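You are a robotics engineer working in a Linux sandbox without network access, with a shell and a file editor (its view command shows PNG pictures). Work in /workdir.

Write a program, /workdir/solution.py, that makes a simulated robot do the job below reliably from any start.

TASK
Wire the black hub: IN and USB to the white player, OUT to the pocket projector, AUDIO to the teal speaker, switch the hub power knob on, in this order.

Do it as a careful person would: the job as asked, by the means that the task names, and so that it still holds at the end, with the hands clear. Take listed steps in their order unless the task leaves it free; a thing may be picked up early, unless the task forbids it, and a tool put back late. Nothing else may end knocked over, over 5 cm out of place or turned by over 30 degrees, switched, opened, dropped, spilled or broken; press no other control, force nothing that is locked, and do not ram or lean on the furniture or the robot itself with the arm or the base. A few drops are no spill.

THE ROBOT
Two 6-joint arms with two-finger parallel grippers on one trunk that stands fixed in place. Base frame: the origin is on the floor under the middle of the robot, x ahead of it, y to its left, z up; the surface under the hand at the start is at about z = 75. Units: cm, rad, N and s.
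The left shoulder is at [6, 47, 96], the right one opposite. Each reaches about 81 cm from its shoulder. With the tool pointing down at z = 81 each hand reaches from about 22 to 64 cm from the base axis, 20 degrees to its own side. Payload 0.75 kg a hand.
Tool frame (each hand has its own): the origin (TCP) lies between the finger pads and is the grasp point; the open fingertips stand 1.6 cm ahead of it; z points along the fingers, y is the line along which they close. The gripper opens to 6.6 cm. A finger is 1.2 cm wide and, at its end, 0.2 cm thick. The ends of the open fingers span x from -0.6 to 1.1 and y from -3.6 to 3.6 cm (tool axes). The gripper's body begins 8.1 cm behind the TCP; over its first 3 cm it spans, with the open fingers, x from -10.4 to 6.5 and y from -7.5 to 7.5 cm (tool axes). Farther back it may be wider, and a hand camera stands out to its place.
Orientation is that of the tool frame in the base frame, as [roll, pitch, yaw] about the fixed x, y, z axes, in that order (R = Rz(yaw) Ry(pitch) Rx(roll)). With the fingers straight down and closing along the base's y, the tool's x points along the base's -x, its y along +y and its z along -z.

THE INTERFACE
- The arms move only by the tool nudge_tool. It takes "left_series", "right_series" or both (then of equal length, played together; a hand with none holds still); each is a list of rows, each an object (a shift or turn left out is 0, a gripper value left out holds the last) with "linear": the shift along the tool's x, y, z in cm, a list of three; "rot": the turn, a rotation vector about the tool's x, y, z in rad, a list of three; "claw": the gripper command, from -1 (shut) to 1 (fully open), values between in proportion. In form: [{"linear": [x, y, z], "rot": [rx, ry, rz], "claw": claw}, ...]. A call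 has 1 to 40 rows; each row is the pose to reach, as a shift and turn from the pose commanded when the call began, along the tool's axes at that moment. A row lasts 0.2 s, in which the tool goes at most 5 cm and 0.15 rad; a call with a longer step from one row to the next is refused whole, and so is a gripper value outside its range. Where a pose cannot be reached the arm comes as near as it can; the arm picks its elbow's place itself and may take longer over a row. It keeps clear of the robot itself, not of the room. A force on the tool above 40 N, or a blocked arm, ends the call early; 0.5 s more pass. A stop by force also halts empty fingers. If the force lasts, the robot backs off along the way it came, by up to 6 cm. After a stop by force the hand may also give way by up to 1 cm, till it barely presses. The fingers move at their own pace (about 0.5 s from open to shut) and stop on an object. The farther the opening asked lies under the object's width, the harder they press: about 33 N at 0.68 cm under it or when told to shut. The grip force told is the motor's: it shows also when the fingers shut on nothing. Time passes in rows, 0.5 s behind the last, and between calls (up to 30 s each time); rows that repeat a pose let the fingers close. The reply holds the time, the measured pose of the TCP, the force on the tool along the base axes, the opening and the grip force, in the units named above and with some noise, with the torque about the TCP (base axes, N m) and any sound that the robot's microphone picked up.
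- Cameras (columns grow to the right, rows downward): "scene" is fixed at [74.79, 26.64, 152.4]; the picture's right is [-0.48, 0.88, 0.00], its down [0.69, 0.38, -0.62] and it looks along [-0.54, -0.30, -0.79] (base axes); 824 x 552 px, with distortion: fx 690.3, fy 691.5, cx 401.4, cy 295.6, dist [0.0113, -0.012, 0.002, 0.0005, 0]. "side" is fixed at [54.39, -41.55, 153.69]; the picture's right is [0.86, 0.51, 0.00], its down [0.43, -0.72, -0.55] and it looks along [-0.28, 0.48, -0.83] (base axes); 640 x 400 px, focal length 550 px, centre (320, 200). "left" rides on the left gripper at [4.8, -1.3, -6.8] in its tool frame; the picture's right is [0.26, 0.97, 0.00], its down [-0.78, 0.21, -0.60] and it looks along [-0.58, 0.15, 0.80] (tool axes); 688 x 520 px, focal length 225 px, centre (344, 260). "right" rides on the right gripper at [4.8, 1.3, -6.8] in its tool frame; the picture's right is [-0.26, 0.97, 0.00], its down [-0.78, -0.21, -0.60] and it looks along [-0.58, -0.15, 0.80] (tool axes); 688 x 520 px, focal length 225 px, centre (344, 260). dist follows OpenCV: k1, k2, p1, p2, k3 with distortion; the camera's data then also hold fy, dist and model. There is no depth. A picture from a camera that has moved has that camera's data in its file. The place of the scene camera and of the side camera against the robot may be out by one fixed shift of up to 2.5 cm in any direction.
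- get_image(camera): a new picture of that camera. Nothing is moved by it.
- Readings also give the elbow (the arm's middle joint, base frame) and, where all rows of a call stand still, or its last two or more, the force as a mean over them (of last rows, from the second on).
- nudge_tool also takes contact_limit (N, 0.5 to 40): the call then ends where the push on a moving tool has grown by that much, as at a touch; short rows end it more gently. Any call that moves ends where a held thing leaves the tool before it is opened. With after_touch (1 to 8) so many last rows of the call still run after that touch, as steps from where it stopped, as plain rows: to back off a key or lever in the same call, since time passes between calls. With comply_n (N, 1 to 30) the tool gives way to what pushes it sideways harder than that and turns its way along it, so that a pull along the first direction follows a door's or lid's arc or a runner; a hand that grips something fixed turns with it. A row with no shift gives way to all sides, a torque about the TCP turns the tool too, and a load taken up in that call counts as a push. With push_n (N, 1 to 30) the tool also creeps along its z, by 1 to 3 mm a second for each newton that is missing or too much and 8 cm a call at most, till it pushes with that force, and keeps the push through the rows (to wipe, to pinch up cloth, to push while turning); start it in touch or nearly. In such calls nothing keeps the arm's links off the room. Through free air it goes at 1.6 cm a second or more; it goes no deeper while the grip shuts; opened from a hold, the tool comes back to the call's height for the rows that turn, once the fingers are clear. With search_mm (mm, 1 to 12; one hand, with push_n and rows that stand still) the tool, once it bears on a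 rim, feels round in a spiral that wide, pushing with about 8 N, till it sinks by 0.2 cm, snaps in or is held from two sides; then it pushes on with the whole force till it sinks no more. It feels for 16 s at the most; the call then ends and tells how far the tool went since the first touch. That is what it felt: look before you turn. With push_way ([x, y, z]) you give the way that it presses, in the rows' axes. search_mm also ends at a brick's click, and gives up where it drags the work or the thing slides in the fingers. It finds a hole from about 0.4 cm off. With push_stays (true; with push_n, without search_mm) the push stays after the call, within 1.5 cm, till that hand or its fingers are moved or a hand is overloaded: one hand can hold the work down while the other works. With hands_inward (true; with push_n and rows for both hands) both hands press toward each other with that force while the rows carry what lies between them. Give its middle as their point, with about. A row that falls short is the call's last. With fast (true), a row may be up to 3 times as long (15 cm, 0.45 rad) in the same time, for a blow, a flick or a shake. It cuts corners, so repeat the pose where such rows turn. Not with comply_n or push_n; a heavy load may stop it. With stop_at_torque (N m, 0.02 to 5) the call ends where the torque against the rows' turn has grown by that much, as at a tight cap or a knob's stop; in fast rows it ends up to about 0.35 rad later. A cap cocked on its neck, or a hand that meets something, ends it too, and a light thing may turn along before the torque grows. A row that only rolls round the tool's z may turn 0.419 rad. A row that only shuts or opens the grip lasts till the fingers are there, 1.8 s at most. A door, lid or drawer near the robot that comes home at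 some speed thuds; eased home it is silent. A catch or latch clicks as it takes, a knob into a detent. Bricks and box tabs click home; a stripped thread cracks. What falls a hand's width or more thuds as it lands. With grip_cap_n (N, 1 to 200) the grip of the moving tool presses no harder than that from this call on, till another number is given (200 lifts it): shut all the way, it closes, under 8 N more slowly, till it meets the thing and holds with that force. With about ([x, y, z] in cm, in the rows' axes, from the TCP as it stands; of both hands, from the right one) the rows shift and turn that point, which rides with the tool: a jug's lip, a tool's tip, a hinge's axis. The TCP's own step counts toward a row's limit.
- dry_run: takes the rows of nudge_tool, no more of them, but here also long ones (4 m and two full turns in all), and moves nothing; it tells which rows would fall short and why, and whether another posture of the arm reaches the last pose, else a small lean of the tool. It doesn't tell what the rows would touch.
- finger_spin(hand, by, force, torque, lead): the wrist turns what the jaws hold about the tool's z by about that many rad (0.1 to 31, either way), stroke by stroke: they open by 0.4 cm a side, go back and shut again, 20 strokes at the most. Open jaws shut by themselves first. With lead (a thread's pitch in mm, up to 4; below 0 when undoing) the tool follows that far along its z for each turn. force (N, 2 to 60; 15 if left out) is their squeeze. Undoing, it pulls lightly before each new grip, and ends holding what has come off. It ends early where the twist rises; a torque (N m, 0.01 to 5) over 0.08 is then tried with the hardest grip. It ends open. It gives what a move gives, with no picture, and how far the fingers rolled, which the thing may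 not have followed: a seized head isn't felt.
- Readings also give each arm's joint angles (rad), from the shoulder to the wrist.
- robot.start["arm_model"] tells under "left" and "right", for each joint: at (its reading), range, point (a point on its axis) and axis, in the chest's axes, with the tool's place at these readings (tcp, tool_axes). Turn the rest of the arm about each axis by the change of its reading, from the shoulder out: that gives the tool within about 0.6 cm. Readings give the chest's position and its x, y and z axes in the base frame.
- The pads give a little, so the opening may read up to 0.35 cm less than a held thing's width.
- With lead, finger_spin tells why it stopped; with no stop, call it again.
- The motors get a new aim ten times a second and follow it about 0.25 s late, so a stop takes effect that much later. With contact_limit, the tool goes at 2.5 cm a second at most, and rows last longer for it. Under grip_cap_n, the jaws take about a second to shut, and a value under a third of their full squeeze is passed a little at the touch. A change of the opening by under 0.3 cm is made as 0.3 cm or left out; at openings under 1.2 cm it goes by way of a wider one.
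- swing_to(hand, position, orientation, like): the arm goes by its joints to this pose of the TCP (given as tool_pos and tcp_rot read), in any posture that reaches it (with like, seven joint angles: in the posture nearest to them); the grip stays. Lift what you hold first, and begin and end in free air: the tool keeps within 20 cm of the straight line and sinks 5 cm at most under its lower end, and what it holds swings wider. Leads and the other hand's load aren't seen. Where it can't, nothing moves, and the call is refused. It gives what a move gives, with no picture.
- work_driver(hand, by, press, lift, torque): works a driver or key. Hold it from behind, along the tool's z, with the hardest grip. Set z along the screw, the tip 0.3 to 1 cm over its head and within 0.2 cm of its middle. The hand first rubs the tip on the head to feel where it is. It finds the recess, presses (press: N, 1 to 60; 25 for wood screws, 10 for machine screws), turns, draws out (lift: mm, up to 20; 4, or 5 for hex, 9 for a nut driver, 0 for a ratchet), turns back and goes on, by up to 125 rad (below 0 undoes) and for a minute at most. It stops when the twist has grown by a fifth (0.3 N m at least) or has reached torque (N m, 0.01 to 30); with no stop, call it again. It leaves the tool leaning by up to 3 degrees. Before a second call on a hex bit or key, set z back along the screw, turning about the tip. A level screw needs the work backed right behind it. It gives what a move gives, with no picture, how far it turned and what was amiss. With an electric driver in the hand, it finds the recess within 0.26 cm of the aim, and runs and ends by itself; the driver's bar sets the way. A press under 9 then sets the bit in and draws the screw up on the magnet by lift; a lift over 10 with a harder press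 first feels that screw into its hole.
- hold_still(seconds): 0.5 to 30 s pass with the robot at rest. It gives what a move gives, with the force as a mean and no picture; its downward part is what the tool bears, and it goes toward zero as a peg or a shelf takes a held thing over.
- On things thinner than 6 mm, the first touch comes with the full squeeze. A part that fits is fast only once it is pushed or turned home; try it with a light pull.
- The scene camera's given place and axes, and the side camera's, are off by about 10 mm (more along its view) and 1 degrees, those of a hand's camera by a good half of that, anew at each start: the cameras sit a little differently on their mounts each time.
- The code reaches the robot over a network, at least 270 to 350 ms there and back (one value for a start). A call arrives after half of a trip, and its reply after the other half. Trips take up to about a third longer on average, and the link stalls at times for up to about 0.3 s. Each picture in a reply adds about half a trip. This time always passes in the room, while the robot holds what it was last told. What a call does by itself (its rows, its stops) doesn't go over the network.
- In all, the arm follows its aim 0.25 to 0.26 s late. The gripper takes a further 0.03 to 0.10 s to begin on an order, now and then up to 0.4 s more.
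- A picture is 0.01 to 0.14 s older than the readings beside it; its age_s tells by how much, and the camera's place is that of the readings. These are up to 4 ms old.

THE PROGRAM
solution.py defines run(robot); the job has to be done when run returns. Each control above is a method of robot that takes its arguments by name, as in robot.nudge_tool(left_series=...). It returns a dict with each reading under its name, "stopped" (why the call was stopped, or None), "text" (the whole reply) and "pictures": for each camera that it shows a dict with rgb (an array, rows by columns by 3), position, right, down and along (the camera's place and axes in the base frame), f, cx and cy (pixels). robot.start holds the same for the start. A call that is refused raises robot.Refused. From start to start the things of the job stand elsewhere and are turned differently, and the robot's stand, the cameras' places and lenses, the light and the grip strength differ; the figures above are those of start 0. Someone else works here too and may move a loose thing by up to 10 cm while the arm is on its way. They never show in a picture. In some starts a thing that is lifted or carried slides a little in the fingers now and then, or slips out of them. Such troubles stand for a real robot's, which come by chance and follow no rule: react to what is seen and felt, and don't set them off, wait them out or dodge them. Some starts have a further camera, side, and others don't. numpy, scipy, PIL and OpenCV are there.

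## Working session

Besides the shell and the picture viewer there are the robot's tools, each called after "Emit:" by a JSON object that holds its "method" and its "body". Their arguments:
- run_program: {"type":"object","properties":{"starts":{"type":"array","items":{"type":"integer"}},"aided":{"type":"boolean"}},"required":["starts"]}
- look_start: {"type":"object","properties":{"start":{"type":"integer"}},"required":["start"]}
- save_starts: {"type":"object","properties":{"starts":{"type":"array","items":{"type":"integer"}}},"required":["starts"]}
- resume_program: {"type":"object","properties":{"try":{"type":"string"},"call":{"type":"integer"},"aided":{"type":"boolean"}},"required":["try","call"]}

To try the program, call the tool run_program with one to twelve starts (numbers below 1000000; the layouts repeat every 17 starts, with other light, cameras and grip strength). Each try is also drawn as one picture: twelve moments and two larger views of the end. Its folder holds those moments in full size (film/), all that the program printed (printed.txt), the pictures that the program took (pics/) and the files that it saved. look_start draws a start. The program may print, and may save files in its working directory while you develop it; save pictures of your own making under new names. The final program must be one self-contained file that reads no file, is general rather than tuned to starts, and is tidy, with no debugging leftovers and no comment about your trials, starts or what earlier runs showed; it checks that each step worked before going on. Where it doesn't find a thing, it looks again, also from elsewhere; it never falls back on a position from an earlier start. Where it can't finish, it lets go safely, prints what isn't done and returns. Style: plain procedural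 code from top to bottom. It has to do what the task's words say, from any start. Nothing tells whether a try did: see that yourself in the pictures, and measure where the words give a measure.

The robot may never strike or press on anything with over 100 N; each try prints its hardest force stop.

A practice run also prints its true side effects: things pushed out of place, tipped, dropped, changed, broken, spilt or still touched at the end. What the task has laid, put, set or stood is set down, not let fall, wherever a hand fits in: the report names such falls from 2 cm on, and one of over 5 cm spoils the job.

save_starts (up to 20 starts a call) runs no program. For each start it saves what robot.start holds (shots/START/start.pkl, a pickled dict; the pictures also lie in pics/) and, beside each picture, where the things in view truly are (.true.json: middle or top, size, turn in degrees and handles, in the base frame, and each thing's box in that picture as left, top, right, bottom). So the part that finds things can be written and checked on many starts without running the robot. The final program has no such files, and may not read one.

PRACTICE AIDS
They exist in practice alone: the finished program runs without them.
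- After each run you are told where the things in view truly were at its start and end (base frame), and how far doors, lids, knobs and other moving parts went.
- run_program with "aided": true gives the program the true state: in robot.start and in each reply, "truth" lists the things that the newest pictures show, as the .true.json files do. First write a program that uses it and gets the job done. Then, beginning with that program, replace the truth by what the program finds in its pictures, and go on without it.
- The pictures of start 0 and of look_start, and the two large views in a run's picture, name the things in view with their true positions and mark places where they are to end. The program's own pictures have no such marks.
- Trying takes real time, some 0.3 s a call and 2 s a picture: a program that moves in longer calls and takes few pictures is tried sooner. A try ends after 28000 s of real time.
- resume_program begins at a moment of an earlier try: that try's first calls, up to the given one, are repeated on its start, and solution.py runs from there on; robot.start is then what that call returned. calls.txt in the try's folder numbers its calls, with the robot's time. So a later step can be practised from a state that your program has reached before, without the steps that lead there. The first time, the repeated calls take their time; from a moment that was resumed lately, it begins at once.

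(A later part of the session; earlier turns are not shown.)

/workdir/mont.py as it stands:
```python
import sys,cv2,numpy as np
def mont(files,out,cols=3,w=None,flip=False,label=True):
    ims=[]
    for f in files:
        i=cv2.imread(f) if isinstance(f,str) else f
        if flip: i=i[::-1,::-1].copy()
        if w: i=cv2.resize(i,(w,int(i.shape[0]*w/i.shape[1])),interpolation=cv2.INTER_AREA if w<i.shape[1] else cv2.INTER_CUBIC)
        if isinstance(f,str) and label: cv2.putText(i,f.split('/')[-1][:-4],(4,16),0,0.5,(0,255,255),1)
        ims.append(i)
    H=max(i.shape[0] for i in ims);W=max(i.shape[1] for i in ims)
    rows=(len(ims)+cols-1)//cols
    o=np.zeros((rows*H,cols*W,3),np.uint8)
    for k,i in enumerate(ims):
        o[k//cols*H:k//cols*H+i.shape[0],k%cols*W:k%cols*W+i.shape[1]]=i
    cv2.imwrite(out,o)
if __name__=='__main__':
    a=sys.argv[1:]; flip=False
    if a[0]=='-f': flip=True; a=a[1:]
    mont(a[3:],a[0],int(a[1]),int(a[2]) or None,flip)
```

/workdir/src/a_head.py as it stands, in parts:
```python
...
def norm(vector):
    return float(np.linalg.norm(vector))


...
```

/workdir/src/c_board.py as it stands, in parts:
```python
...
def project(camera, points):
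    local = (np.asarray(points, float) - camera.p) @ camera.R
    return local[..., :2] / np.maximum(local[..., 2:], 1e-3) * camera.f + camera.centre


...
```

Emit:
{"method": "run_program", "body": {"starts": [19,20,22,26,31,32], "aided": true}}

```text
start 19: the program ran to its end; ended at 98 s after 55 calls; force stops 0; side effects: none; picture: runs/008_start19/film.png
truly, at the start (base frame, cm): red video lead middle [42.6, 2.8, 75.3]; red video plug middle [47.0, 14.9, 75.6], turned -10.0 degrees; red video plug middle [43.0, 15.9, 75.6], turned -11.0 degrees; white power lead middle [38.6, 14.9, 75.3]; white power plug middle [47.4, 24.7, 75.5], turned -27.0 degrees; white power plug middle [43.6, 26.6, 75.5], turned -27.0 degrees; blue video lead middle [43.9, -22.8, 75.4]; blue video plug middle [47.1, -35.3, 75.6], turned -173.0 degrees; blue video plug middle [42.9, -35.8, 75.6], turned -173.0 degrees; green audio lead middle [45.1, -11.5, 76.0]; green audio plug middle [38.2, -22.6, 75.6], turned -29.0 degrees; green audio plug middle [35.0, -18.8, 75.6], turned -64.0 degrees; hub power knob middle [57.0, -1.0, 82.0], turned to 0.0 degrees (shut 0.0, open 90.0); video lead plug middle [67.0, -12.1, 75.5], turned 0.0 degrees
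truly, at the end (base frame, cm): red video lead middle [42.6, 2.8, 75.3]; red video plug middle [47.0, 14.9, 75.6], turned -10.0 degrees; red video plug middle [43.0, 15.9, 75.6], turned -11.0 degrees; white power lead middle [38.6, 14.9, 75.3]; white power plug middle [47.4, 24.7, 75.5], turned -27.0 degrees; white power plug middle [43.6, 26.6, 75.5], turned -27.0 degrees; blue video lead middle [43.9, -22.8, 75.4]; blue video plug middle [47.1, -35.3, 75.6], turned -173.0 degrees; blue video plug middle [42.9, -35.8, 75.6], turned -173.0 degrees; green audio lead middle [45.1, -11.5, 76.0]; green audio plug middle [38.2, -22.6, 75.6], turned -29.0 degrees; green audio plug middle [35.0, -18.8, 75.6], turned -64.0 degrees; hub power knob middle [57.0, -1.0, 82.0], turned to 0.0 degrees (shut 0.0, open 90.0); blue spray bottle middle [34.5, 58.0, 79.1], turned -90.0 degrees; yellow cloth middle [50.9, 60.7, 76.6], its own corners [[50.9, 70.2, 75.1], [45.9, 62.6, 75.1], [46.4, 54.1, 76.1], [58.4, 64.7, 75.3]], 32% lying open
truly, parts that move: hub power knob turns from 0 (shut) to 90 (open) degrees: 0 at the start, 0 to 0 on the way, 0 at the end; focus ring turns from 0 (shut) to 120 (open) degrees: 20 at the start, 20 to 20 on the way, 20 at the end
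cpu 4

start 20: the program ran to its end; ended at 104 s after 55 calls; force stops 0; side effects: none; picture: runs/008_start20/film.png
truly, at the start (base frame, cm): red video lead middle [47.1, 10.2, 75.3]; red video plug middle [47.2, 23.2, 75.6], turned 9.0 degrees; red video plug middle [43.1, 22.5, 75.6], turned 9.0 degrees; white power lead middle [31.8, -0.2, 75.3]; white power plug middle [37.1, 11.7, 75.5], turned -15.0 degrees; white power plug middle [33.0, 12.8, 75.5], turned -15.0 degrees; blue video lead middle [43.3, -20.3, 75.4]; blue video plug middle [46.8, -32.7, 75.6], turned -174.0 degrees; blue video plug middle [42.7, -33.3, 75.6], turned -174.0 degrees; green audio lead middle [40.7, -17.5, 75.6]; green audio plug middle [38.0, -30.8, 75.6], turned 164.0 degrees; green audio plug middle [33.6, -28.4, 75.6], turned 159.0 degrees; hub power knob middle [57.0, -1.0, 82.0], turned to 0.0 degrees (shut 0.0, open 90.0)
truly, at the end (base frame, cm): red video lead middle [47.1, 10.2, 75.3]; red video plug middle [47.2, 23.2, 75.6], turned 9.0 degrees; red video plug middle [43.1, 22.5, 75.6], turned 9.0 degrees; white power lead middle [31.8, -0.2, 75.3]; white power plug middle [37.1, 11.7, 75.5], turned -15.0 degrees; white power plug middle [33.0, 12.8, 75.5], turned -15.0 degrees; blue video lead middle [43.3, -20.3, 75.4]; blue video plug middle [46.8, -32.7, 75.6], turned -174.0 degrees; blue video plug middle [42.7, -33.3, 75.6], turned -174.0 degrees; green audio lead middle [40.7, -17.5, 75.6]; green audio plug middle [38.0, -30.8, 75.6], turned 164.0 degrees; green audio plug middle [33.6, -28.4, 75.6], turned 159.0 degrees; hub power knob middle [57.0, -1.0, 82.0], turned to 0.0 degrees (shut 0.0, open 90.0); purple swab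 tube middle [37.5, 52.5, 78.7], turned -90.0 degrees; blue spray bottle middle [34.5, 58.0, 79.1], turned -90.0 degrees; green lens brush middle [37.5, 63.2, 79.4], turned -90.0 degrees
truly, parts that move: hub power knob turns from 0 (shut) to 90 (open) degrees: 0 at the start, 0 to 0 on the way, 0 at the end
cpu 4

start 22: the program ran to its end; ended at 98 s after 55 calls; force stops 0; side effects: none; picture: runs/008_start22/film.png
truly, at the start (base frame, cm): red video lead middle [41.6, 6.4, 78.4]; red video plug middle [41.3, 16.4, 75.6], turned 16.0 degrees; red video plug middle [37.2, 15.3, 75.6], turned 16.0 degrees; white power lead middle [30.2, 18.7, 75.3]; white power plug middle [36.2, 30.2, 75.5], turned -18.0 degrees; white power plug middle [32.2, 31.5, 75.5], turned -18.0 degrees; blue video lead middle [38.6, -16.2, 75.3]; blue video plug middle [41.3, -28.4, 75.6], turned 180.0 degrees; blue video plug middle [37.2, -29.6, 75.6], turned -178.0 degrees; green audio lead middle [37.2, -6.7, 75.4]; green audio plug middle [38.4, -19.9, 75.6], turned 180.0 degrees; green audio plug middle [34.7, -19.6, 75.6], turned 179.0 degrees; hub power knob middle [52.0, 4.0, 82.0], turned to 0.0 degrees (shut 0.0, open 90.0); video lead plug middle [62.0, -7.0, 75.5], turned 0.0 degrees; cross-head screwdriver middle [72.5, 21.5, 76.1], turned 85.0 degrees; bit stand middle [67.5, 10.0, 75.8], turned -90.0 degrees
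truly, at the end (base frame, cm): red video lead middle [41.6, 6.4, 78.4]; red video plug middle [41.3, 16.4, 75.6], turned 16.0 degrees; red video plug middle [37.2, 15.3, 75.6], turned 16.0 degrees; white power lead middle [30.2, 18.7, 75.3]; white power plug middle [36.2, 30.2, 75.5], turned -18.0 degrees; white power plug middle [32.2, 31.5, 75.5], turned -18.0 degrees; blue video lead middle [38.6, -16.2, 75.3]; blue video plug middle [41.3, -28.4, 75.6], turned 180.0 degrees; blue video plug middle [37.2, -29.6, 75.6], turned -178.0 degrees; green audio lead middle [37.2, -6.7, 75.4]; green audio plug middle [38.4, -19.9, 75.6], turned 180.0 degrees; green audio plug middle [34.7, -19.6, 75.6], turned 179.0 degrees; hub power knob middle [52.0, 4.0, 82.0], turned to 0.0 degrees (shut 0.0, open 90.0); purple swab tube middle [32.5, 57.5, 78.7], turned -90.0 degrees; blue spray bottle middle [29.5, 63.0, 79.1], turned -90.0 degrees; green lens brush middle [32.5, 68.2, 79.4], turned -90.0 degrees
truly, parts that move: hub power knob turns from 0 (shut) to 90 (open) degrees: 0 at the start, 0 to 0 on the way, 0 at the end
cpu 4

start 26: the program ran to its end; ended at 97 s after 55 calls; force stops 0; side effects: none; picture: runs/008_start26/film.png
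truly, at the start (base frame, cm): red video lead middle [38.3, 11.4, 75.4]; red video plug middle [42.0, 23.9, 75.6], turned -7.0 degrees; red video plug middle [37.8, 24.4, 75.6], turned -7.0 degrees; white power lead middle [43.5, 24.1, 77.8]; white power plug middle [41.3, 36.6, 75.5], turned 31.0 degrees; white power plug middle [37.7, 34.4, 75.5], turned 31.0 degrees; blue video lead middle [39.8, -2.3, 75.4]; blue video plug middle [40.8, -15.3, 75.6], turned 176.0 degrees; blue video plug middle [36.7, -14.9, 75.6], turned 174.0 degrees; green audio lead middle [29.6, 2.1, 75.3]; green audio plug middle [30.9, -11.1, 75.6], turned 177.0 degrees; green audio plug middle [26.7, -10.8, 75.6], turned 177.0 degrees; hub power knob middle [52.0, 9.0, 82.0], turned to 0.0 degrees (shut 0.0, open 90.0); video lead plug middle [62.0, -2.0, 75.5], turned 0.0 degrees
truly, at the end (base frame, cm): red video lead middle [38.3, 11.4, 75.4]; red video plug middle [42.0, 23.9, 75.6], turned -7.0 degrees; red video plug middle [37.8, 24.4, 75.6], turned -7.0 degrees; white power lead middle [43.5, 24.1, 77.8]; white power plug middle [41.3, 36.6, 75.5], turned 31.0 degrees; white power plug middle [37.7, 34.4, 75.5], turned 31.0 degrees; blue video lead middle [39.8, -2.3, 75.4]; blue video plug middle [40.8, -15.3, 75.6], turned 176.0 degrees; blue video plug middle [36.7, -14.9, 75.6], turned 174.0 degrees; green audio lead middle [29.6, 2.1, 75.3]; green audio plug middle [30.9, -11.1, 75.6], turned 177.0 degrees; green audio plug middle [26.7, -10.8, 75.6], turned 177.0 degrees; hub power knob middle [52.0, 9.0, 82.0], turned to 0.0 degrees (shut 0.0, open 90.0); purple swab tube middle [32.5, 62.5, 78.7], turned -90.0 degrees; blue spray bottle middle [29.5, 68.0, 79.1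], turned -90.0 degrees; green lens brush middle [32.5, 73.2, 79.4], turned -90.0 degrees
truly, parts that move: hub power knob turns from 0 (shut) to 90 (open) degrees: 0 at the start, 0 to 0 on the way, 0 at the end
cpu 4

start 31: the program ran to its end; ended at 104 s after 55 calls; force stops 0; side effects: none; picture: runs/008_start31/film.png
truly, at the start (base frame, cm): red video lead middle [46.7, -6.7, 75.4]; red video plug middle [45.5, 6.1, 75.6], turned 19.0 degrees; red video plug middle [40.5, 4.9, 75.6], turned 27.0 degrees; white power lead middle [39.6, 16.1, 75.3]; white power plug middle [45.2, 27.8, 75.5], turned -17.0 degrees; white power plug middle [41.2, 29.0, 75.5], turned -17.0 degrees; blue video lead middle [45.9, -11.3, 75.5]; blue video plug middle [47.0, -24.8, 75.6], turned 164.0 degrees; blue video plug middle [41.0, -23.0, 75.6], turned 178.0 degrees; green audio lead middle [39.9, -25.7, 75.3]; green audio plug middle [47.1, -36.2, 75.6], turned 165.0 degrees; green audio plug middle [43.0, -35.1, 75.6], turned 165.0 degrees; hub power knob middle [57.0, -1.0, 82.0], turned to 0.0 degrees (shut 0.0, open 90.0)
truly, at the end (base frame, cm): red video lead middle [46.7, -6.7, 75.4]; red video plug middle [45.5, 6.1, 75.6], turned 19.0 degrees; red video plug middle [40.5, 4.9, 75.6], turned 27.0 degrees; white power lead middle [39.6, 16.1, 75.3]; white power plug middle [45.2, 27.8, 75.5], turned -17.0 degrees; white power plug middle [41.2, 29.0, 75.5], turned -17.0 degrees; blue video lead middle [45.9, -11.3, 75.5]; blue video plug middle [47.0, -24.8, 75.6], turned 164.0 degrees; blue video plug middle [41.0, -23.0, 75.6], turned 178.0 degrees; green audio lead middle [39.9, -25.7, 75.3]; green audio plug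 middle [47.1, -36.2, 75.6], turned 165.0 degrees; green audio plug middle [43.0, -35.1, 75.6], turned 165.0 degrees; hub power knob middle [57.0, -1.0, 82.0], turned to 0.0 degrees (shut 0.0, open 90.0); purple swab tube middle [37.5, 52.5, 78.7], turned -90.0 degrees; blue spray bottle middle [34.5, 58.0, 79.1], turned -90.0 degrees; green lens brush middle [37.5, 63.2, 79.4], turned -90.0 degrees
truly, parts that move: hub power knob turns from 0 (shut) to 90 (open) degrees: 0 at the start, 0 to 0 on the way, 0 at the end
cpu 3

start 32: the program ran to its end; ended at 99 s after 55 calls; force stops 0; side effects: none; picture: runs/008_start32/film.png
truly, at the start (base frame, cm): red video lead middle [47.5, 6.8, 75.8]; red video plug middle [47.5, 20.5, 75.6], turned 9.0 degrees; red video plug middle [43.1, 18.1, 75.6], turned 2.0 degrees; white power lead middle [45.3, 26.7, 75.3]; white power plug middle [44.0, 39.6, 75.5], turned 15.0 degrees; white power plug middle [40.0, 38.5, 75.5], turned 15.0 degrees; blue video lead middle [47.5, -5.2, 75.3]; blue video plug middle [47.5, -18.1, 75.6], turned 165.0 degrees; blue video plug middle [43.1, -17.5, 75.6], turned 172.0 degrees; green audio lead middle [34.5, -11.2, 75.3]; green audio plug middle [39.0, -23.7, 75.6], turned -169.0 degrees; green audio plug middle [34.9, -24.4, 75.6], turned -169.0 degrees; hub power knob middle [57.0, 9.0, 82.0], turned to 0.0 degrees (shut 0.0, open 90.0)
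truly, at the end (base frame, cm): red video lead middle [47.5, 6.8, 75.8]; red video plug middle [47.5, 20.5, 75.6], turned 9.0 degrees; red video plug middle [43.1, 18.1, 75.6], turned 2.0 degrees; white power lead middle [45.3, 26.7, 75.3]; white power plug middle [44.0, 39.6, 75.5], turned 15.0 degrees; white power plug middle [40.0, 38.5, 75.5], turned 15.0 degrees; blue video lead middle [47.5, -5.2, 75.3]; blue video plug middle [47.5, -18.1, 75.6], turned 165.0 degrees; blue video plug middle [43.1, -17.5, 75.6], turned 172.0 degrees; green audio lead middle [34.5, -11.2, 75.3]; green audio plug middle [39.0, -23.7, 75.6], turned -169.0 degrees; green audio plug middle [34.9, -24.4, 75.6], turned -169.0 degrees; hub power knob middle [57.0, 9.0, 82.0], turned to 0.0 degrees (shut 0.0, open 90.0); purple swab tube middle [37.5, 62.5, 78.7], turned -90.0 degrees; blue spray bottle middle [34.5, 68.0, 79.1], turned -90.0 degrees; green lens brush middle [37.5, 73.2, 79.4], turned -90.0 degrees
truly, parts that move: hub power knob turns from 0 (shut) to 90 (open) degrees: 0 at the start, 0 to 0 on the way, 0 at the end
cpu 4
```

```bash
cd /workdir; for d in runs/008*; do echo $d; grep -E "fit|STOP|TEXT|Error|Trouble" $d/notes.txt | cut -c1-200; grep register $d/notes.txt | awk '{printf "%s/%s ", $4,$5}'; echo; done
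```

```text
runs/008_start19
15 27s fit left 7 [52.23 -0.32 75.1 0.01] [0.02 0.04 0.14 -2.02 0.22 0.09] [-0.5 0.4 0.52] [-0.41 -0.05 -0.03]
42 74s fit right 16 [52.14 -0.39 75.07 0.01] [-0.98 -0.39 0.34 4.18 -1.96 1.43] [0.02 -0.49 -0.52] [-0.41 0.42 0.12]
130/47 13/36 19/13 9/22 8/7 8/18 8/39 6/21 6/6 9/0 9/0 9/6 9/0 58/53 10/40 16/14 8/20 7/0 8/28 8/38 6/23 5/0 9/0 9/0 9/0 9/0 
runs/008_start20
15 29s fit left 7 [51.33 -1.65 75.16 -0.01] [-0.02 -0.02 0.03 1.78 0.22 -1.32] [0.81 0.2 -0.48] [-0.16 -0.56 0.02]
42 79s fit right 18 [51.84 -1.19 75.05 0] [0.76 0.11 -0.08 -2.36 0.16 -2.32] [0.04 -0.04 -0.29] [0.79 -0.05 -0.11]
130/49 16/38 20/12 9/26 7/16 8/22 8/46 6/32 5/21 9/6 9/0 9/0 9/6 58/49 9/42 16/12 8/19 7/6 8/29 8/34 5/23 5/0 9/7 8/0 8/0 9/0 
runs/008_start22
15 27s fit left 7 [45.52 3.59 75.12 -0.01] [-0.02 -0.07 0.32 1.57 2.3 -1.11] [0.56 -0.39 -0.3] [-0.33 -0.66 0.08]
42 74s fit right 18 [46.29 4.18 75.01 0.01] [3.03 0.98 -0.61 -7.83 -0.12 1.03] [0.13 0.41 -0.77] [0.02 -0.59 0.01]
130/47 16/32 20/17 9/24 8/13 8/24 8/40 6/29 5/19 9/7 9/11 8/0 8/0 59/43 8/41 17/14 8/23 7/7 8/30 7/33 5/25 5/0 9/8 8/0 8/0 8/0 
runs/008_start26
15 27s fit left 5 [46.41 8.02 75.58 -0.02] [-0.01 -0.46 -0.21 4.2 -0.32 2.31] [-0.65 0.15 -0.71] [-0.4 0.05 -0.11]
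42 74s fit right 14 [46.93 8.18 75.17 -0.01] [1.57 0.65 -0.2 -7.38 1.95 -2.67] [-0.37 0.24 -0.05] [0.27 -0.78 -0.17]
130/47 21/34 21/0 16/18 10/0 8/10 8/38 7/20 6/6 9/0 9/0 9/0 9/0 59/38 8/42 15/12 8/16 7/8 8/29 8/33 6/21 5/0 9/0 9/0 9/0 9/0 
runs/008_start31
15 27s fit left 6 [50.5 -1.18 75.13 -0] [-0.01 -0.17 0.25 0.75 2.88 1.4] [-1.21 0.63 0.8] [-0.4 0.11 -0.1]
42 78s fit right 15 [50.94 -0.84 75.1 0.01] [1.18 0.1 -0.08 -2.14 1.17 -2.15] [-0.07 -0.22 0.1] [0.33 0.99 -0.09]
130/42 13/38 20/13 9/17 8/0 9/13 8/28 6/14 6/8 9/0 10/0 9/0 9/0 59/54 10/42 16/13 8/22 7/7 8/29 8/36 6/23 5/0 9/0 9/0 9/0 9/0 
runs/008_start32
15 27s fit left 7 [51.62 7.85 75.13 -0.02] [0.01 -0.28 0.27 3.37 -1.52 -0.33] [0.05 -0.15 -0.39] [0.46 0.01 0.03]
42 76s fit right 16 [52.32 8.68 75.06 -0] [-0.07 0.13 0.2 -1.19 -0.7 -1.15] [-0.24 0.32 0.5] [-0.05 -0.34 -0.1]
130/54 21/39 21/12 8/25 8/12 8/20 8/44 6/29 5/14 9/0 9/0 9/0 9/0 58/46 8/40 15/13 8/20 7/12 8/29 8/36 6/22 6/8 9/0 9/7 9/0 9/0 
```

```bash
cd /workdir/runs/008_start26/pics; python3 ../../../mont.py -f ../../../v/a.png 5 400 $(ls *.png | tail -26 | head -20); cd ../../008_start19/pics;  python3 ../../../mont.py -f ../../../v/b.png 4 500 $(ls *.png | tail -26 | sed -n '8,13p;21,26p')
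```

```text
(no output)
```

View /workdir/v/a.png

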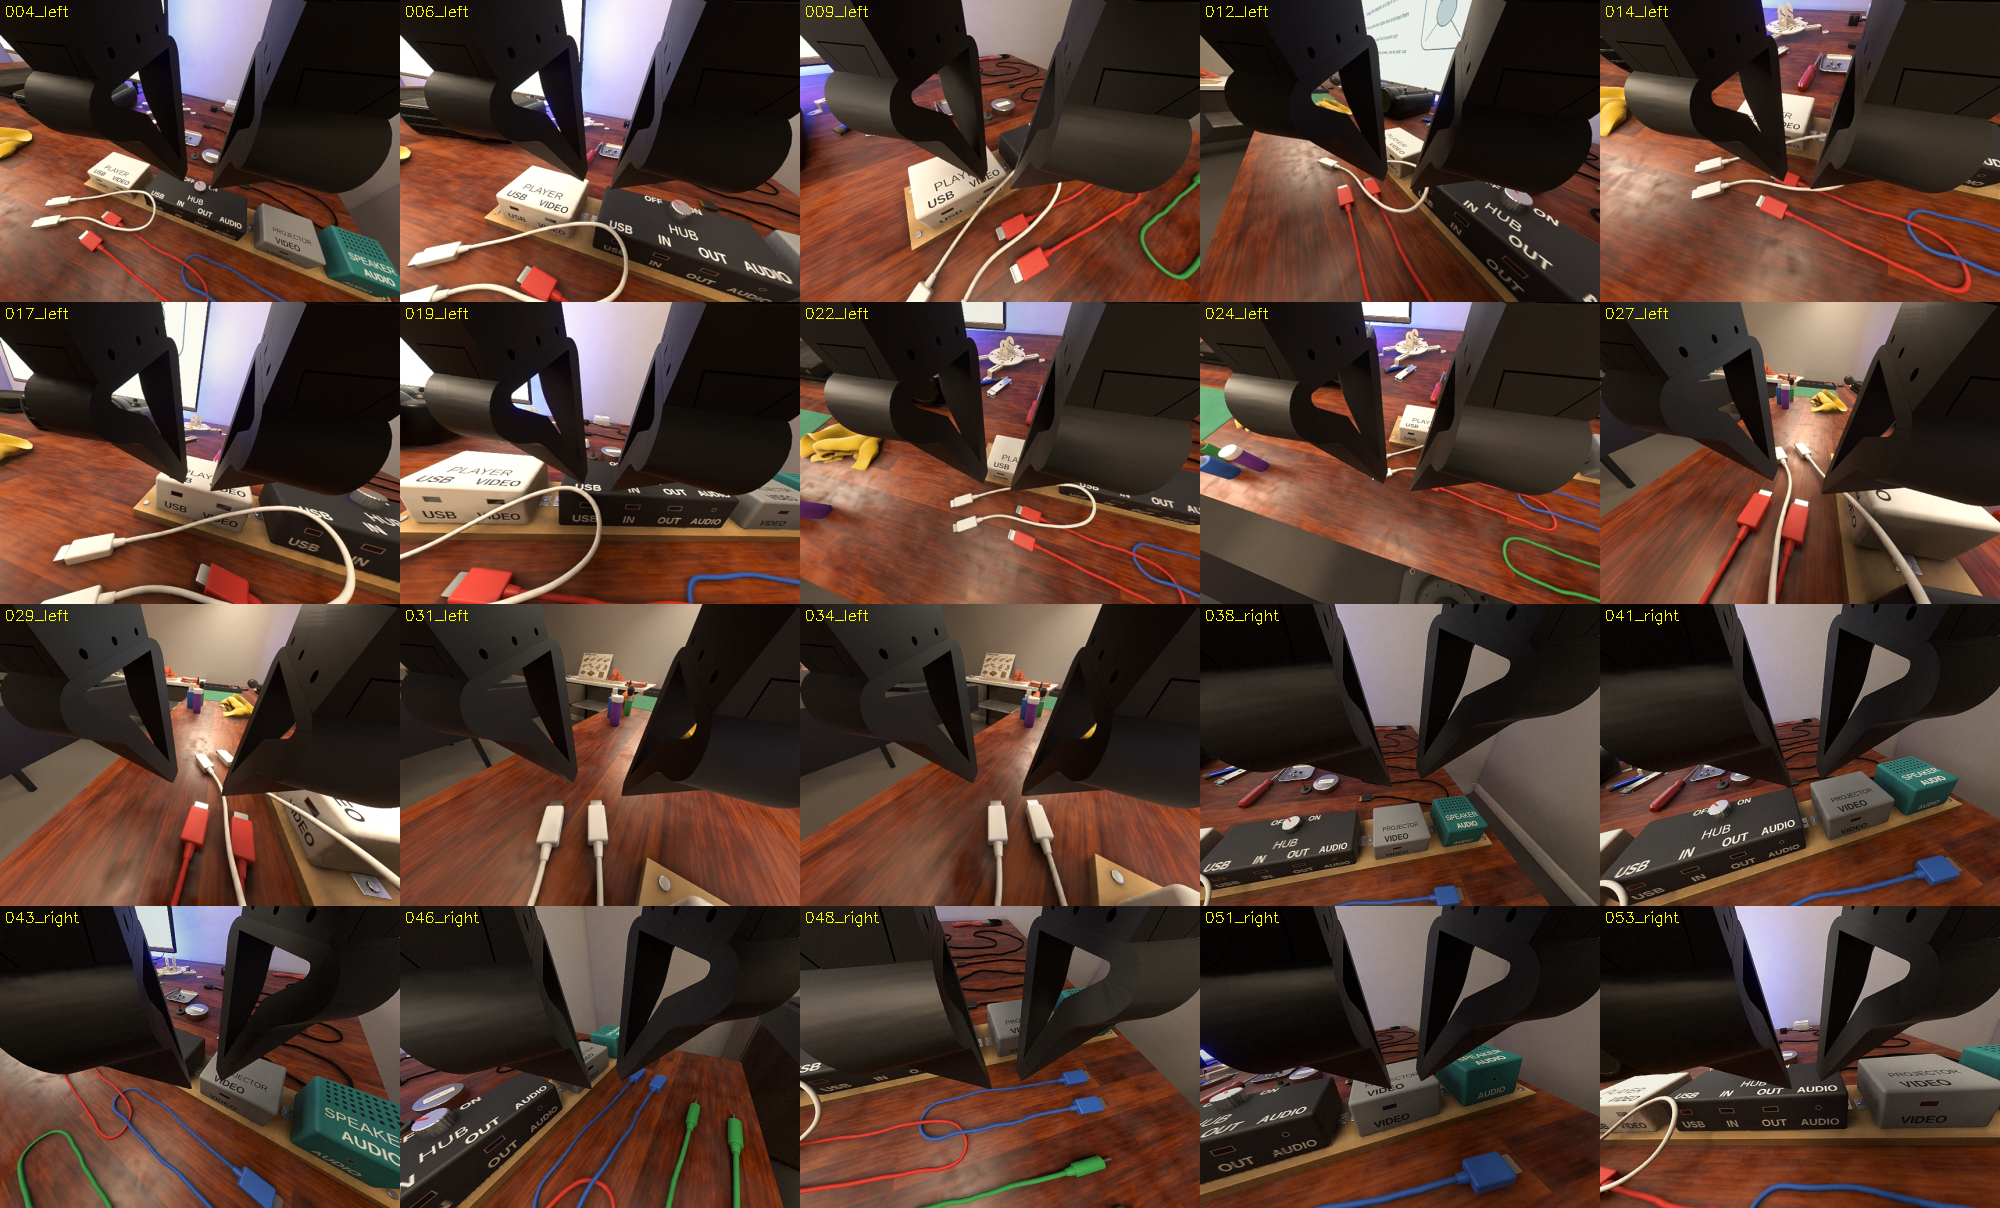

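View /workdir/v/b.png

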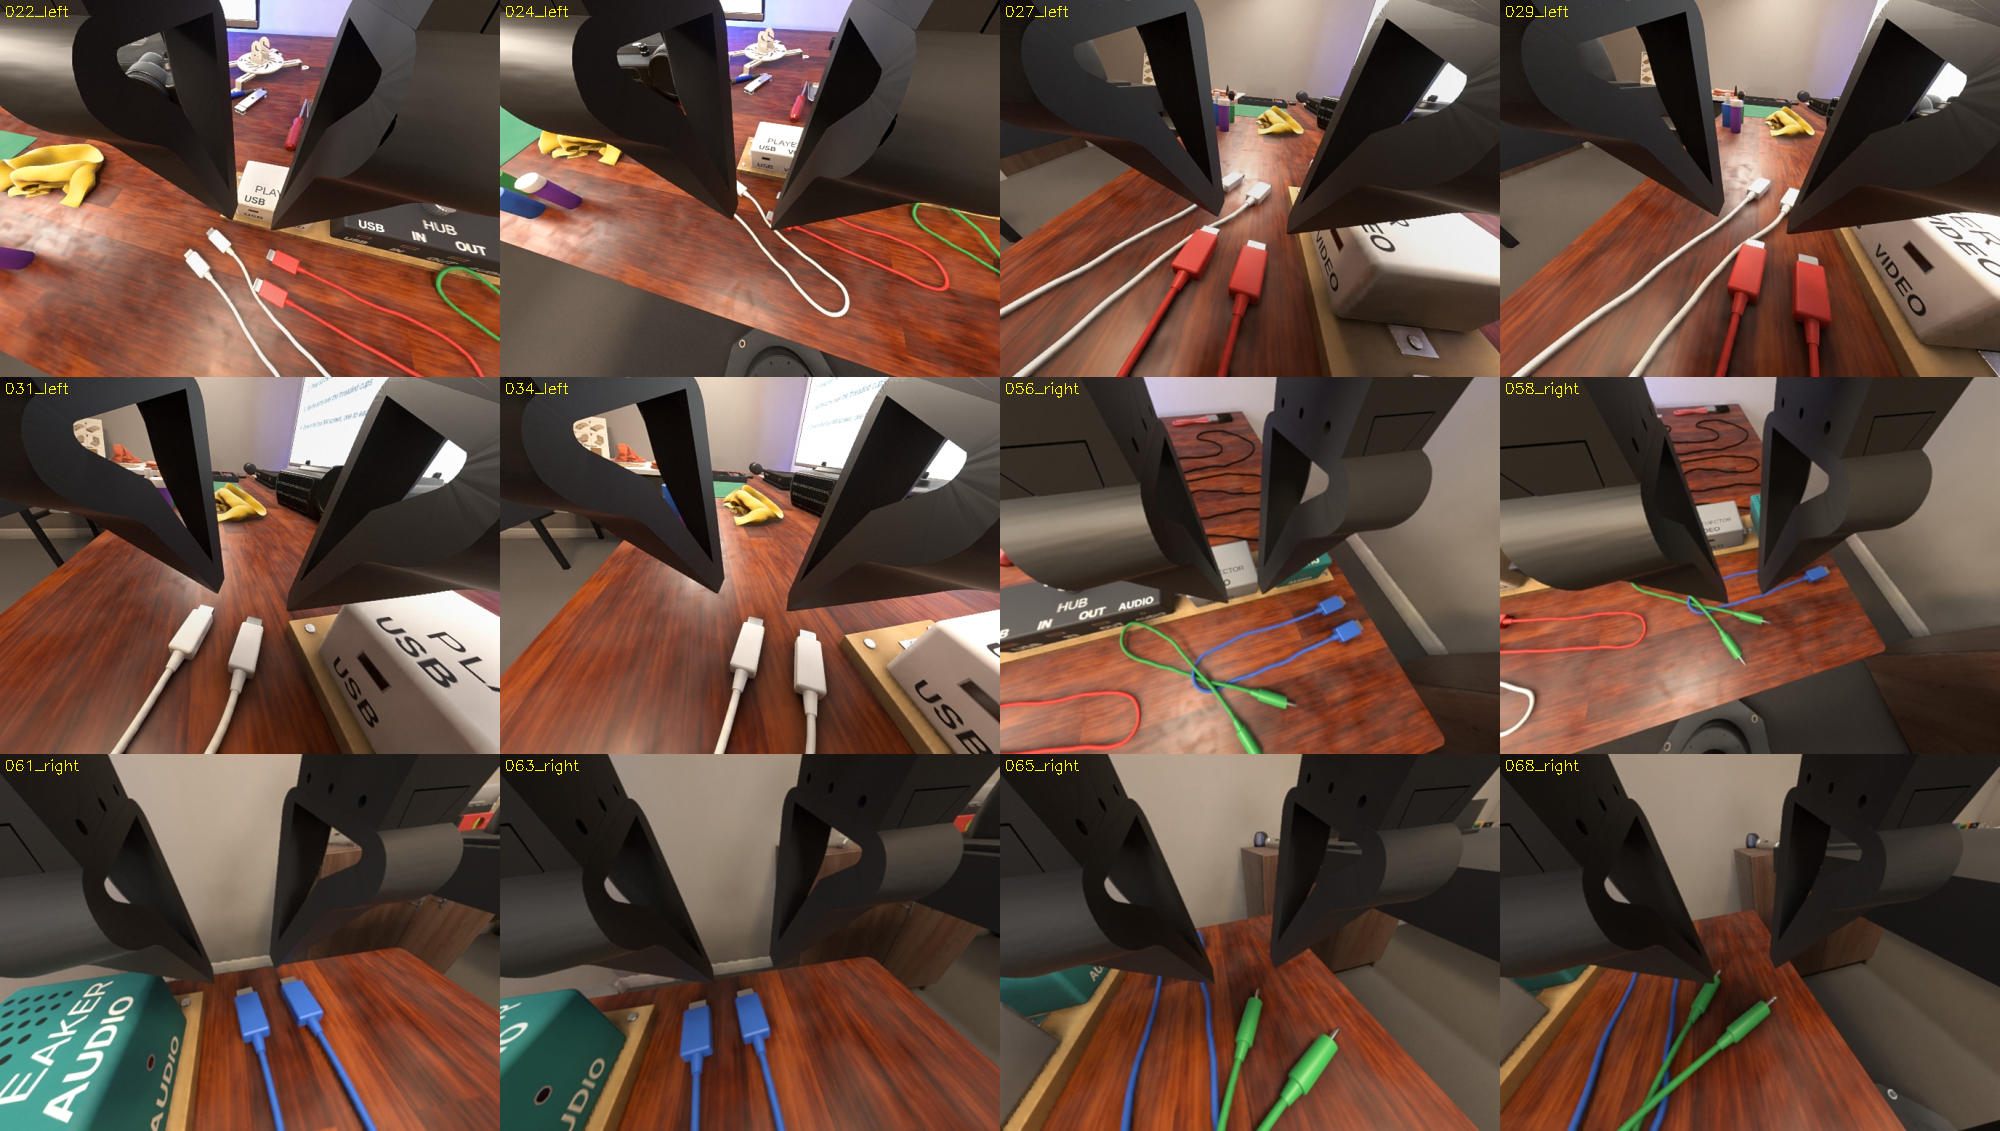

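```bash
cd /workdir; cat > ds.py <<'EOF'
import pickle, glob, numpy as np, cv2, sys, os
from PIL import Image
def load_src(*files):
    g={}; g['note']=lambda *a:None; g['keep']=lambda v:None
    exec(''.join(open('/workdir/src/'+f).read() for f in files), g); return g
from types import SimpleNamespace as NS
np.set_printoptions(precision=2,suppress=True,linewidth=200)
def views(run, lazy=False):
    d=pickle.load(open(run+'/dev.pkl','rb'))
    files=[f for f in sorted(glob.glob(run+'/pics/*.png'), key=lambda f:int(os.path.basename(f).split('_')[0])) if f.endswith(('left.png','right.png')) and not os.path.basename(f).startswith('000')]
    files=files[-len(d['views']):]
    tr=d['start'].get('truth'); knob=[u for u in tr if 'knob' in u['name']][0]['centre'] if tr else None
    out=[]
    for v,f in zip(d['views'],files):
        v=NS(**v); v.file=f; v.run=run; assert v.hand in f, (v.hand,f)
        if not lazy: v.rgb=np.array(Image.open(f).convert('RGB'))
        v.plugs=[(t['name'].split()[0],np.array(t['centre'])-[knob[0]-5.1,knob[1],75],np.radians(t['yaw']+90),t.get('tilt')) for t in (v.truth or []) if t['name'].endswith('plug') and t['name'].split()[0] in('red','white','blue','green')]
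        out.append(v)
    return out
EOF
cat > t5.py <<'EOF'
from ds import *
g=load_src('a_head.py','b_arm.py','c_board.py'); project=g['project']
col={'red':(0,0,255),'white':(255,255,255),'blue':(255,80,0),'green':(0,255,0),'table':(0,140,200)}
tiles=[];tiles2=[]
for run in sorted(glob.glob('runs/008*')):
  for hand in ('left','right'):
    im=np.zeros((330,330,3),np.uint8); im2=im.copy()
    def dot(rgb,c):
        l=np.log(rgb+8.); 
        for (a,b,L) in zip(l[:,0]-l[:,1],l[:,1]-l[:,2],l[:,1]):
            im[int(np.clip(200-b*100,0,329)),int(np.clip(130+a*100,0,329))]=col[c]
            im2[int(np.clip(330-(L-2.4)*100,0,329)),int(np.clip(130+a*100,0,329))]=col[c]
    T=[]
    for v in views(run):
        if v.hand!=hand or v.tag=='survey': continue
        pts=np.random.rand(1500,3)*[20,66,0]+[-23,-33,0]; px=project(v,pts); ok=(px>0).all(1)&(px[:,0]<687)&(px[:,1]<210)
        px=px[ok].astype(int); dot(v.rgb[px[:,1],px[:,0]],'table'); T.append(v.rgb[px[:,1],px[:,0]])
        for n,c,hd,tilt in v.plugs:
            u=np.array([np.cos(hd),np.sin(hd),0]); w=np.array([-u[1],u[0],0])
            pts=c+np.random.uniform(-1,1,(60,1))*u+np.random.uniform(-.3,.3,(60,1))*w+[0,0,.3]
            px=project(v,pts); ok=(px>0).all(1)&(px[:,0]<687)&(px[:,1]<210); px=px[ok].astype(int); dot(v.rgb[px[:,1],px[:,0]],n)
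    l=np.log(np.vstack(T)+8.); print(run,hand,np.median(np.vstack(T),0),np.median(l[:,0]-l[:,1]).round(2),np.median(l[:,1]-l[:,2]).round(2))
    for i in (im,im2): cv2.line(i,(130,0),(130,329),(90,90,90)); 
    cv2.line(im,(0,200),(329,200),(90,90,90))
    tiles.append(cv2.dilate(im,np.ones((2,2)))); tiles2.append(cv2.dilate(im2,np.ones((2,2))))
cv2.imwrite('v/a.png',np.vstack([np.hstack(tiles[:6]),np.hstack(tiles[6:]),np.hstack(tiles2[:6])]))
EOF
python3 t5.py
```

```text
runs/008_start19 left [145.   74.   51.5] 0.57 0.27
runs/008_start19 right [143.  80.  56.] 0.56 0.31
runs/008_start20 left [105.  54.  39.] 0.56 0.23
runs/008_start20 right [106.  59.  43.] 0.58 0.27
runs/008_start22 left [127.  66.  46.] 0.57 0.28
runs/008_start22 right [149.   80.5  56. ] 0.6 0.31
runs/008_start26 left [122.  63.  42.] 0.57 0.31
runs/008_start26 right [94. 54. 36.] 0.58 0.33
runs/008_start31 left [147.  82.  61.] 0.49 0.23
runs/008_start31 right [125.5  76.   56. ] 0.5 0.25
runs/008_start32 left [121.  63.  44.] 0.56 0.3
runs/008_start32 right [116.  65.  45.] 0.56 0.31
```

View /workdir/v/a.png

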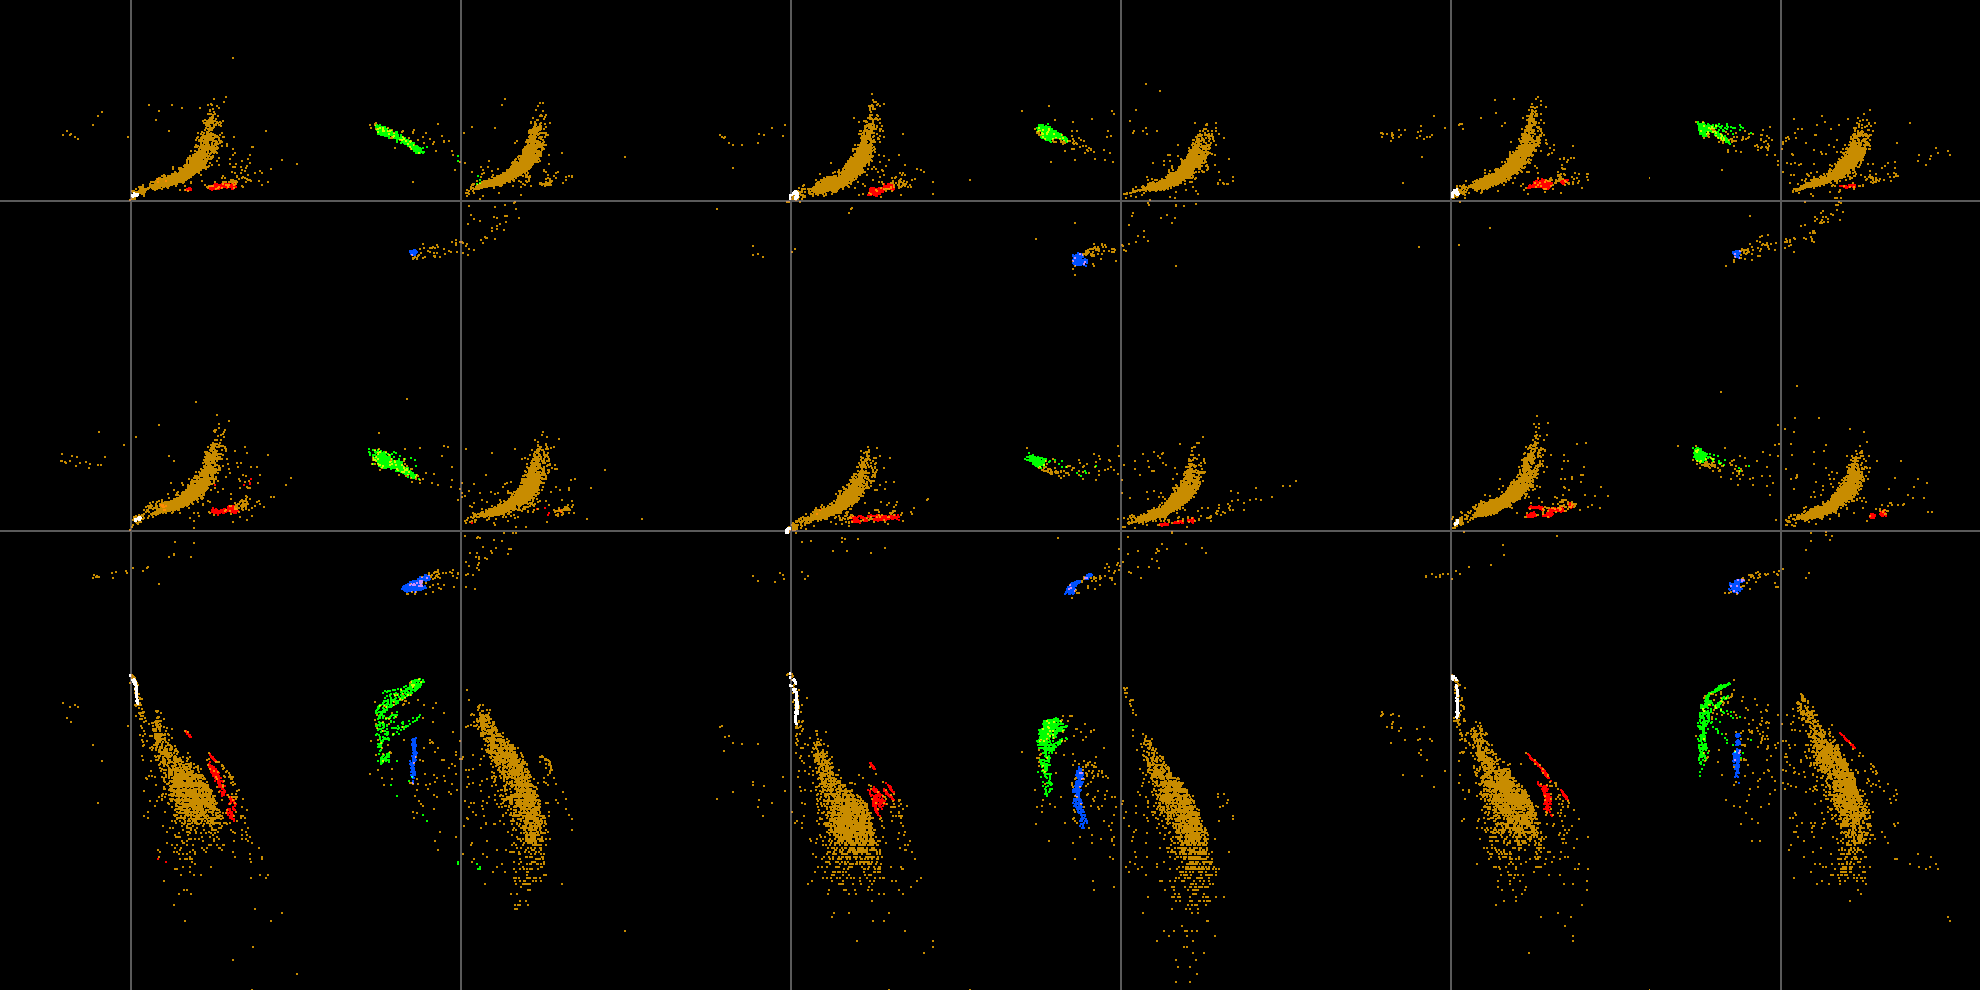

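```bash
cd /workdir; cat > t6.py <<'EOF'
from ds import *
g=load_src('a_head.py','b_arm.py','c_board.py'); project=g['project']
tiles=[]
for run in sorted(glob.glob('runs/008*'))[:5:2]:
    for colour in ('red','white','blue','green'):
        v=[v for v in views(run,True) if v.tag=='near '+colour][0]; rgb=np.array(Image.open(v.file).convert('RGB'))
        c=min([p for p in v.plugs if p[0]==colour],key=lambda p:np.linalg.norm(p[1]-v.tool[0]))[1]
        px=project(v,c).astype(int); rgb=np.pad(rgb,((60,60),(60,60),(0,0)))
        tiles.append(cv2.resize(rgb[px[1]:px[1]+120,px[0]+5:px[0]+115][::-1,::-1],None,fx=4,fy=4,interpolation=cv2.INTER_CUBIC))
Image.fromarray(np.vstack([np.hstack(tiles[i:i+4]) for i in range(0,12,4)])).save('v/a.png')
EOF
python3 t6.py
```

```text
Traceback (most recent call last):
  File "/workdir/t6.py", line 9, in <module>
    tiles.append(cv2.resize(rgb[px[1]:px[1]+120,px[0]+5:px[0]+115][::-1,::-1],None,fx=4,fy=4,interpolation=cv2.INTER_CUBIC))
                 ~~~~~~~~~~^^^^^^^^^^^^^^^^^^^^^^^^^^^^^^^^^^^^^^^^^^^^^^^^^^^^^^^^^^^^^^^^^^^^^^^^^^^^^^^^^^^^^^^^^^^^^^^^
cv2.error: OpenCV(4.12.0) /io/opencv/modules/imgproc/src/resize.cpp:4208: error: (-215:Assertion failed) !ssize.empty() in function 'resize'
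```

View /workdir/v/a.png

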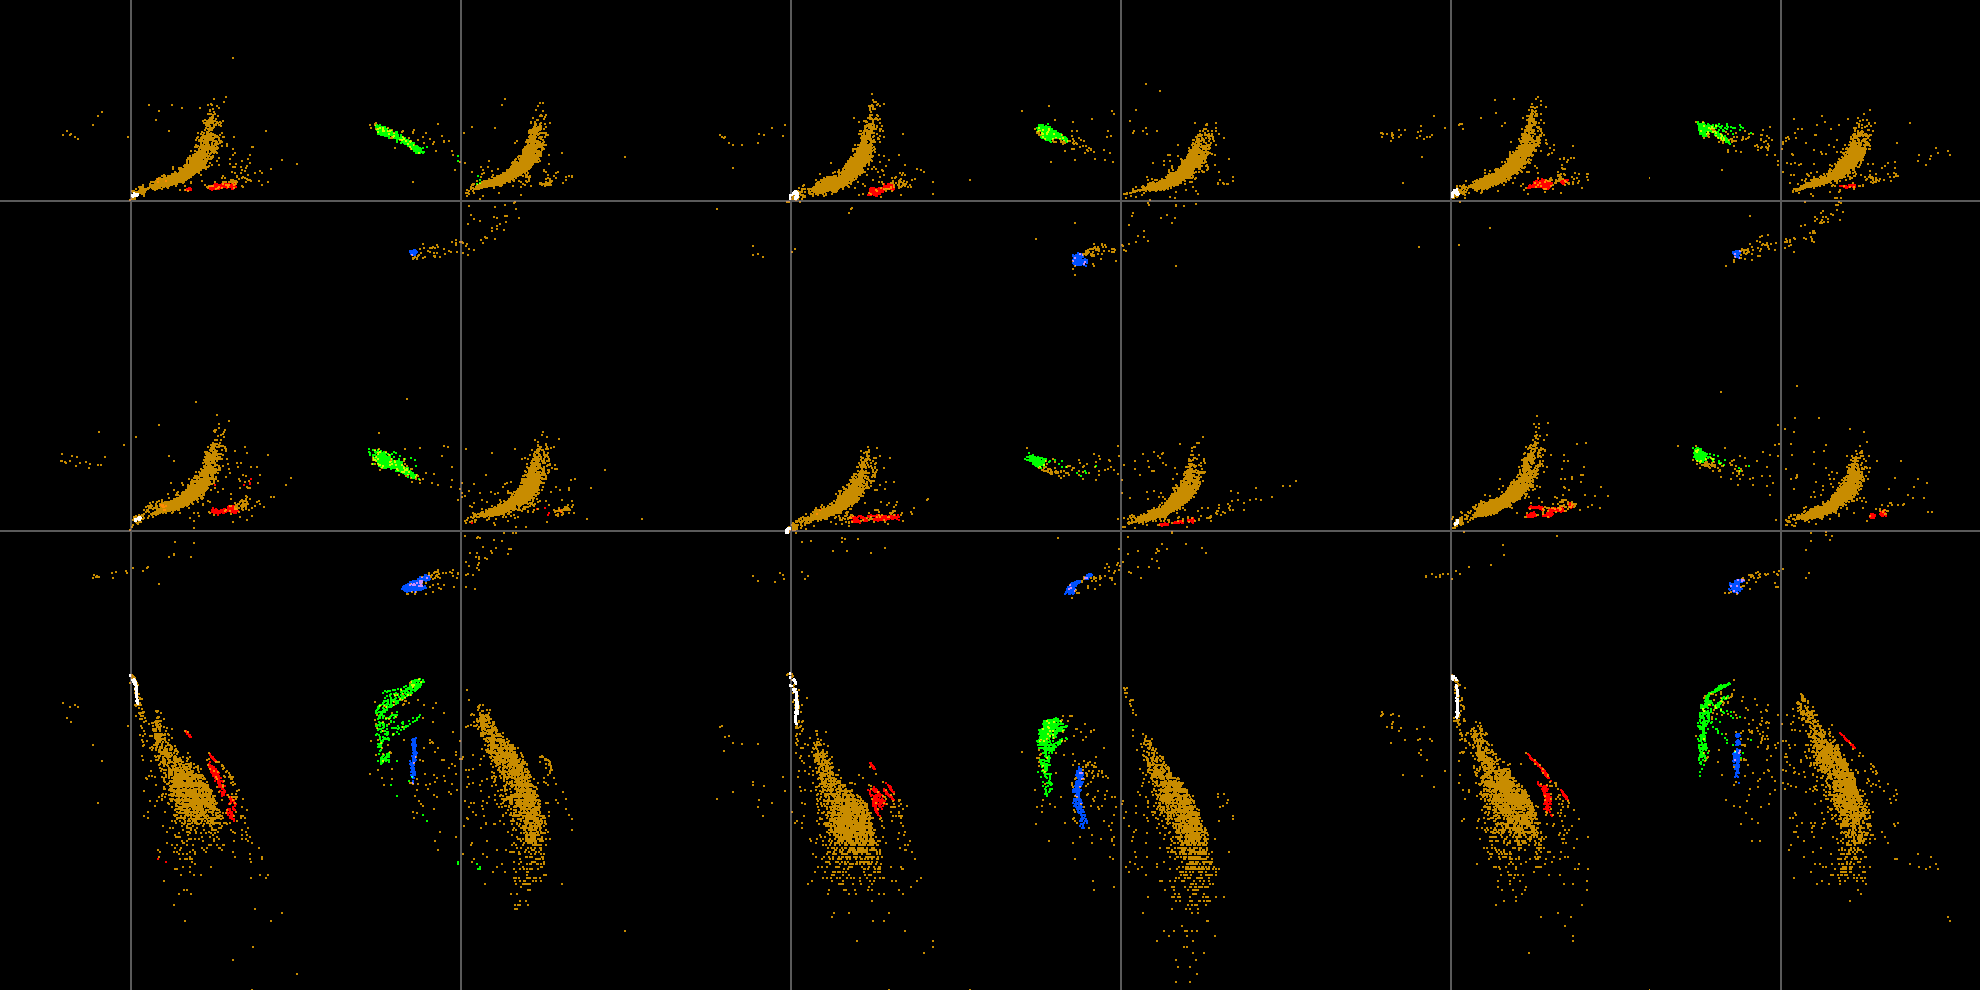

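```bash
cd /workdir; cat > t6.py <<'EOF'
from ds import *
g=load_src('a_head.py','b_arm.py','c_board.py'); project=g['project']
tiles=[]
for run in sorted(glob.glob('runs/008*'))[:3:2]:
    for colour in ('red','white','blue','green'):
        v,px=min([(v,project(v,p[1])) for v in views(run,True) if v.tag=='near '+colour for p in v.plugs if p[0]==colour],key=lambda e:np.linalg.norm(e[1]-[344,110]))
        rgb=np.array(Image.open(v.file).convert('RGB'))
        tiles.append(cv2.resize(cv2.getRectSubPix(rgb,(100,120),tuple(px.round()+.5))[::-1,::-1],None,fx=4,fy=4,interpolation=cv2.INTER_CUBIC))
Image.fromarray(np.vstack([np.hstack(tiles[i:i+4]) for i in range(0,8,4)])).save('v/a.png')
EOF
python3 t6.py && echo ok
```

```text
ok
```

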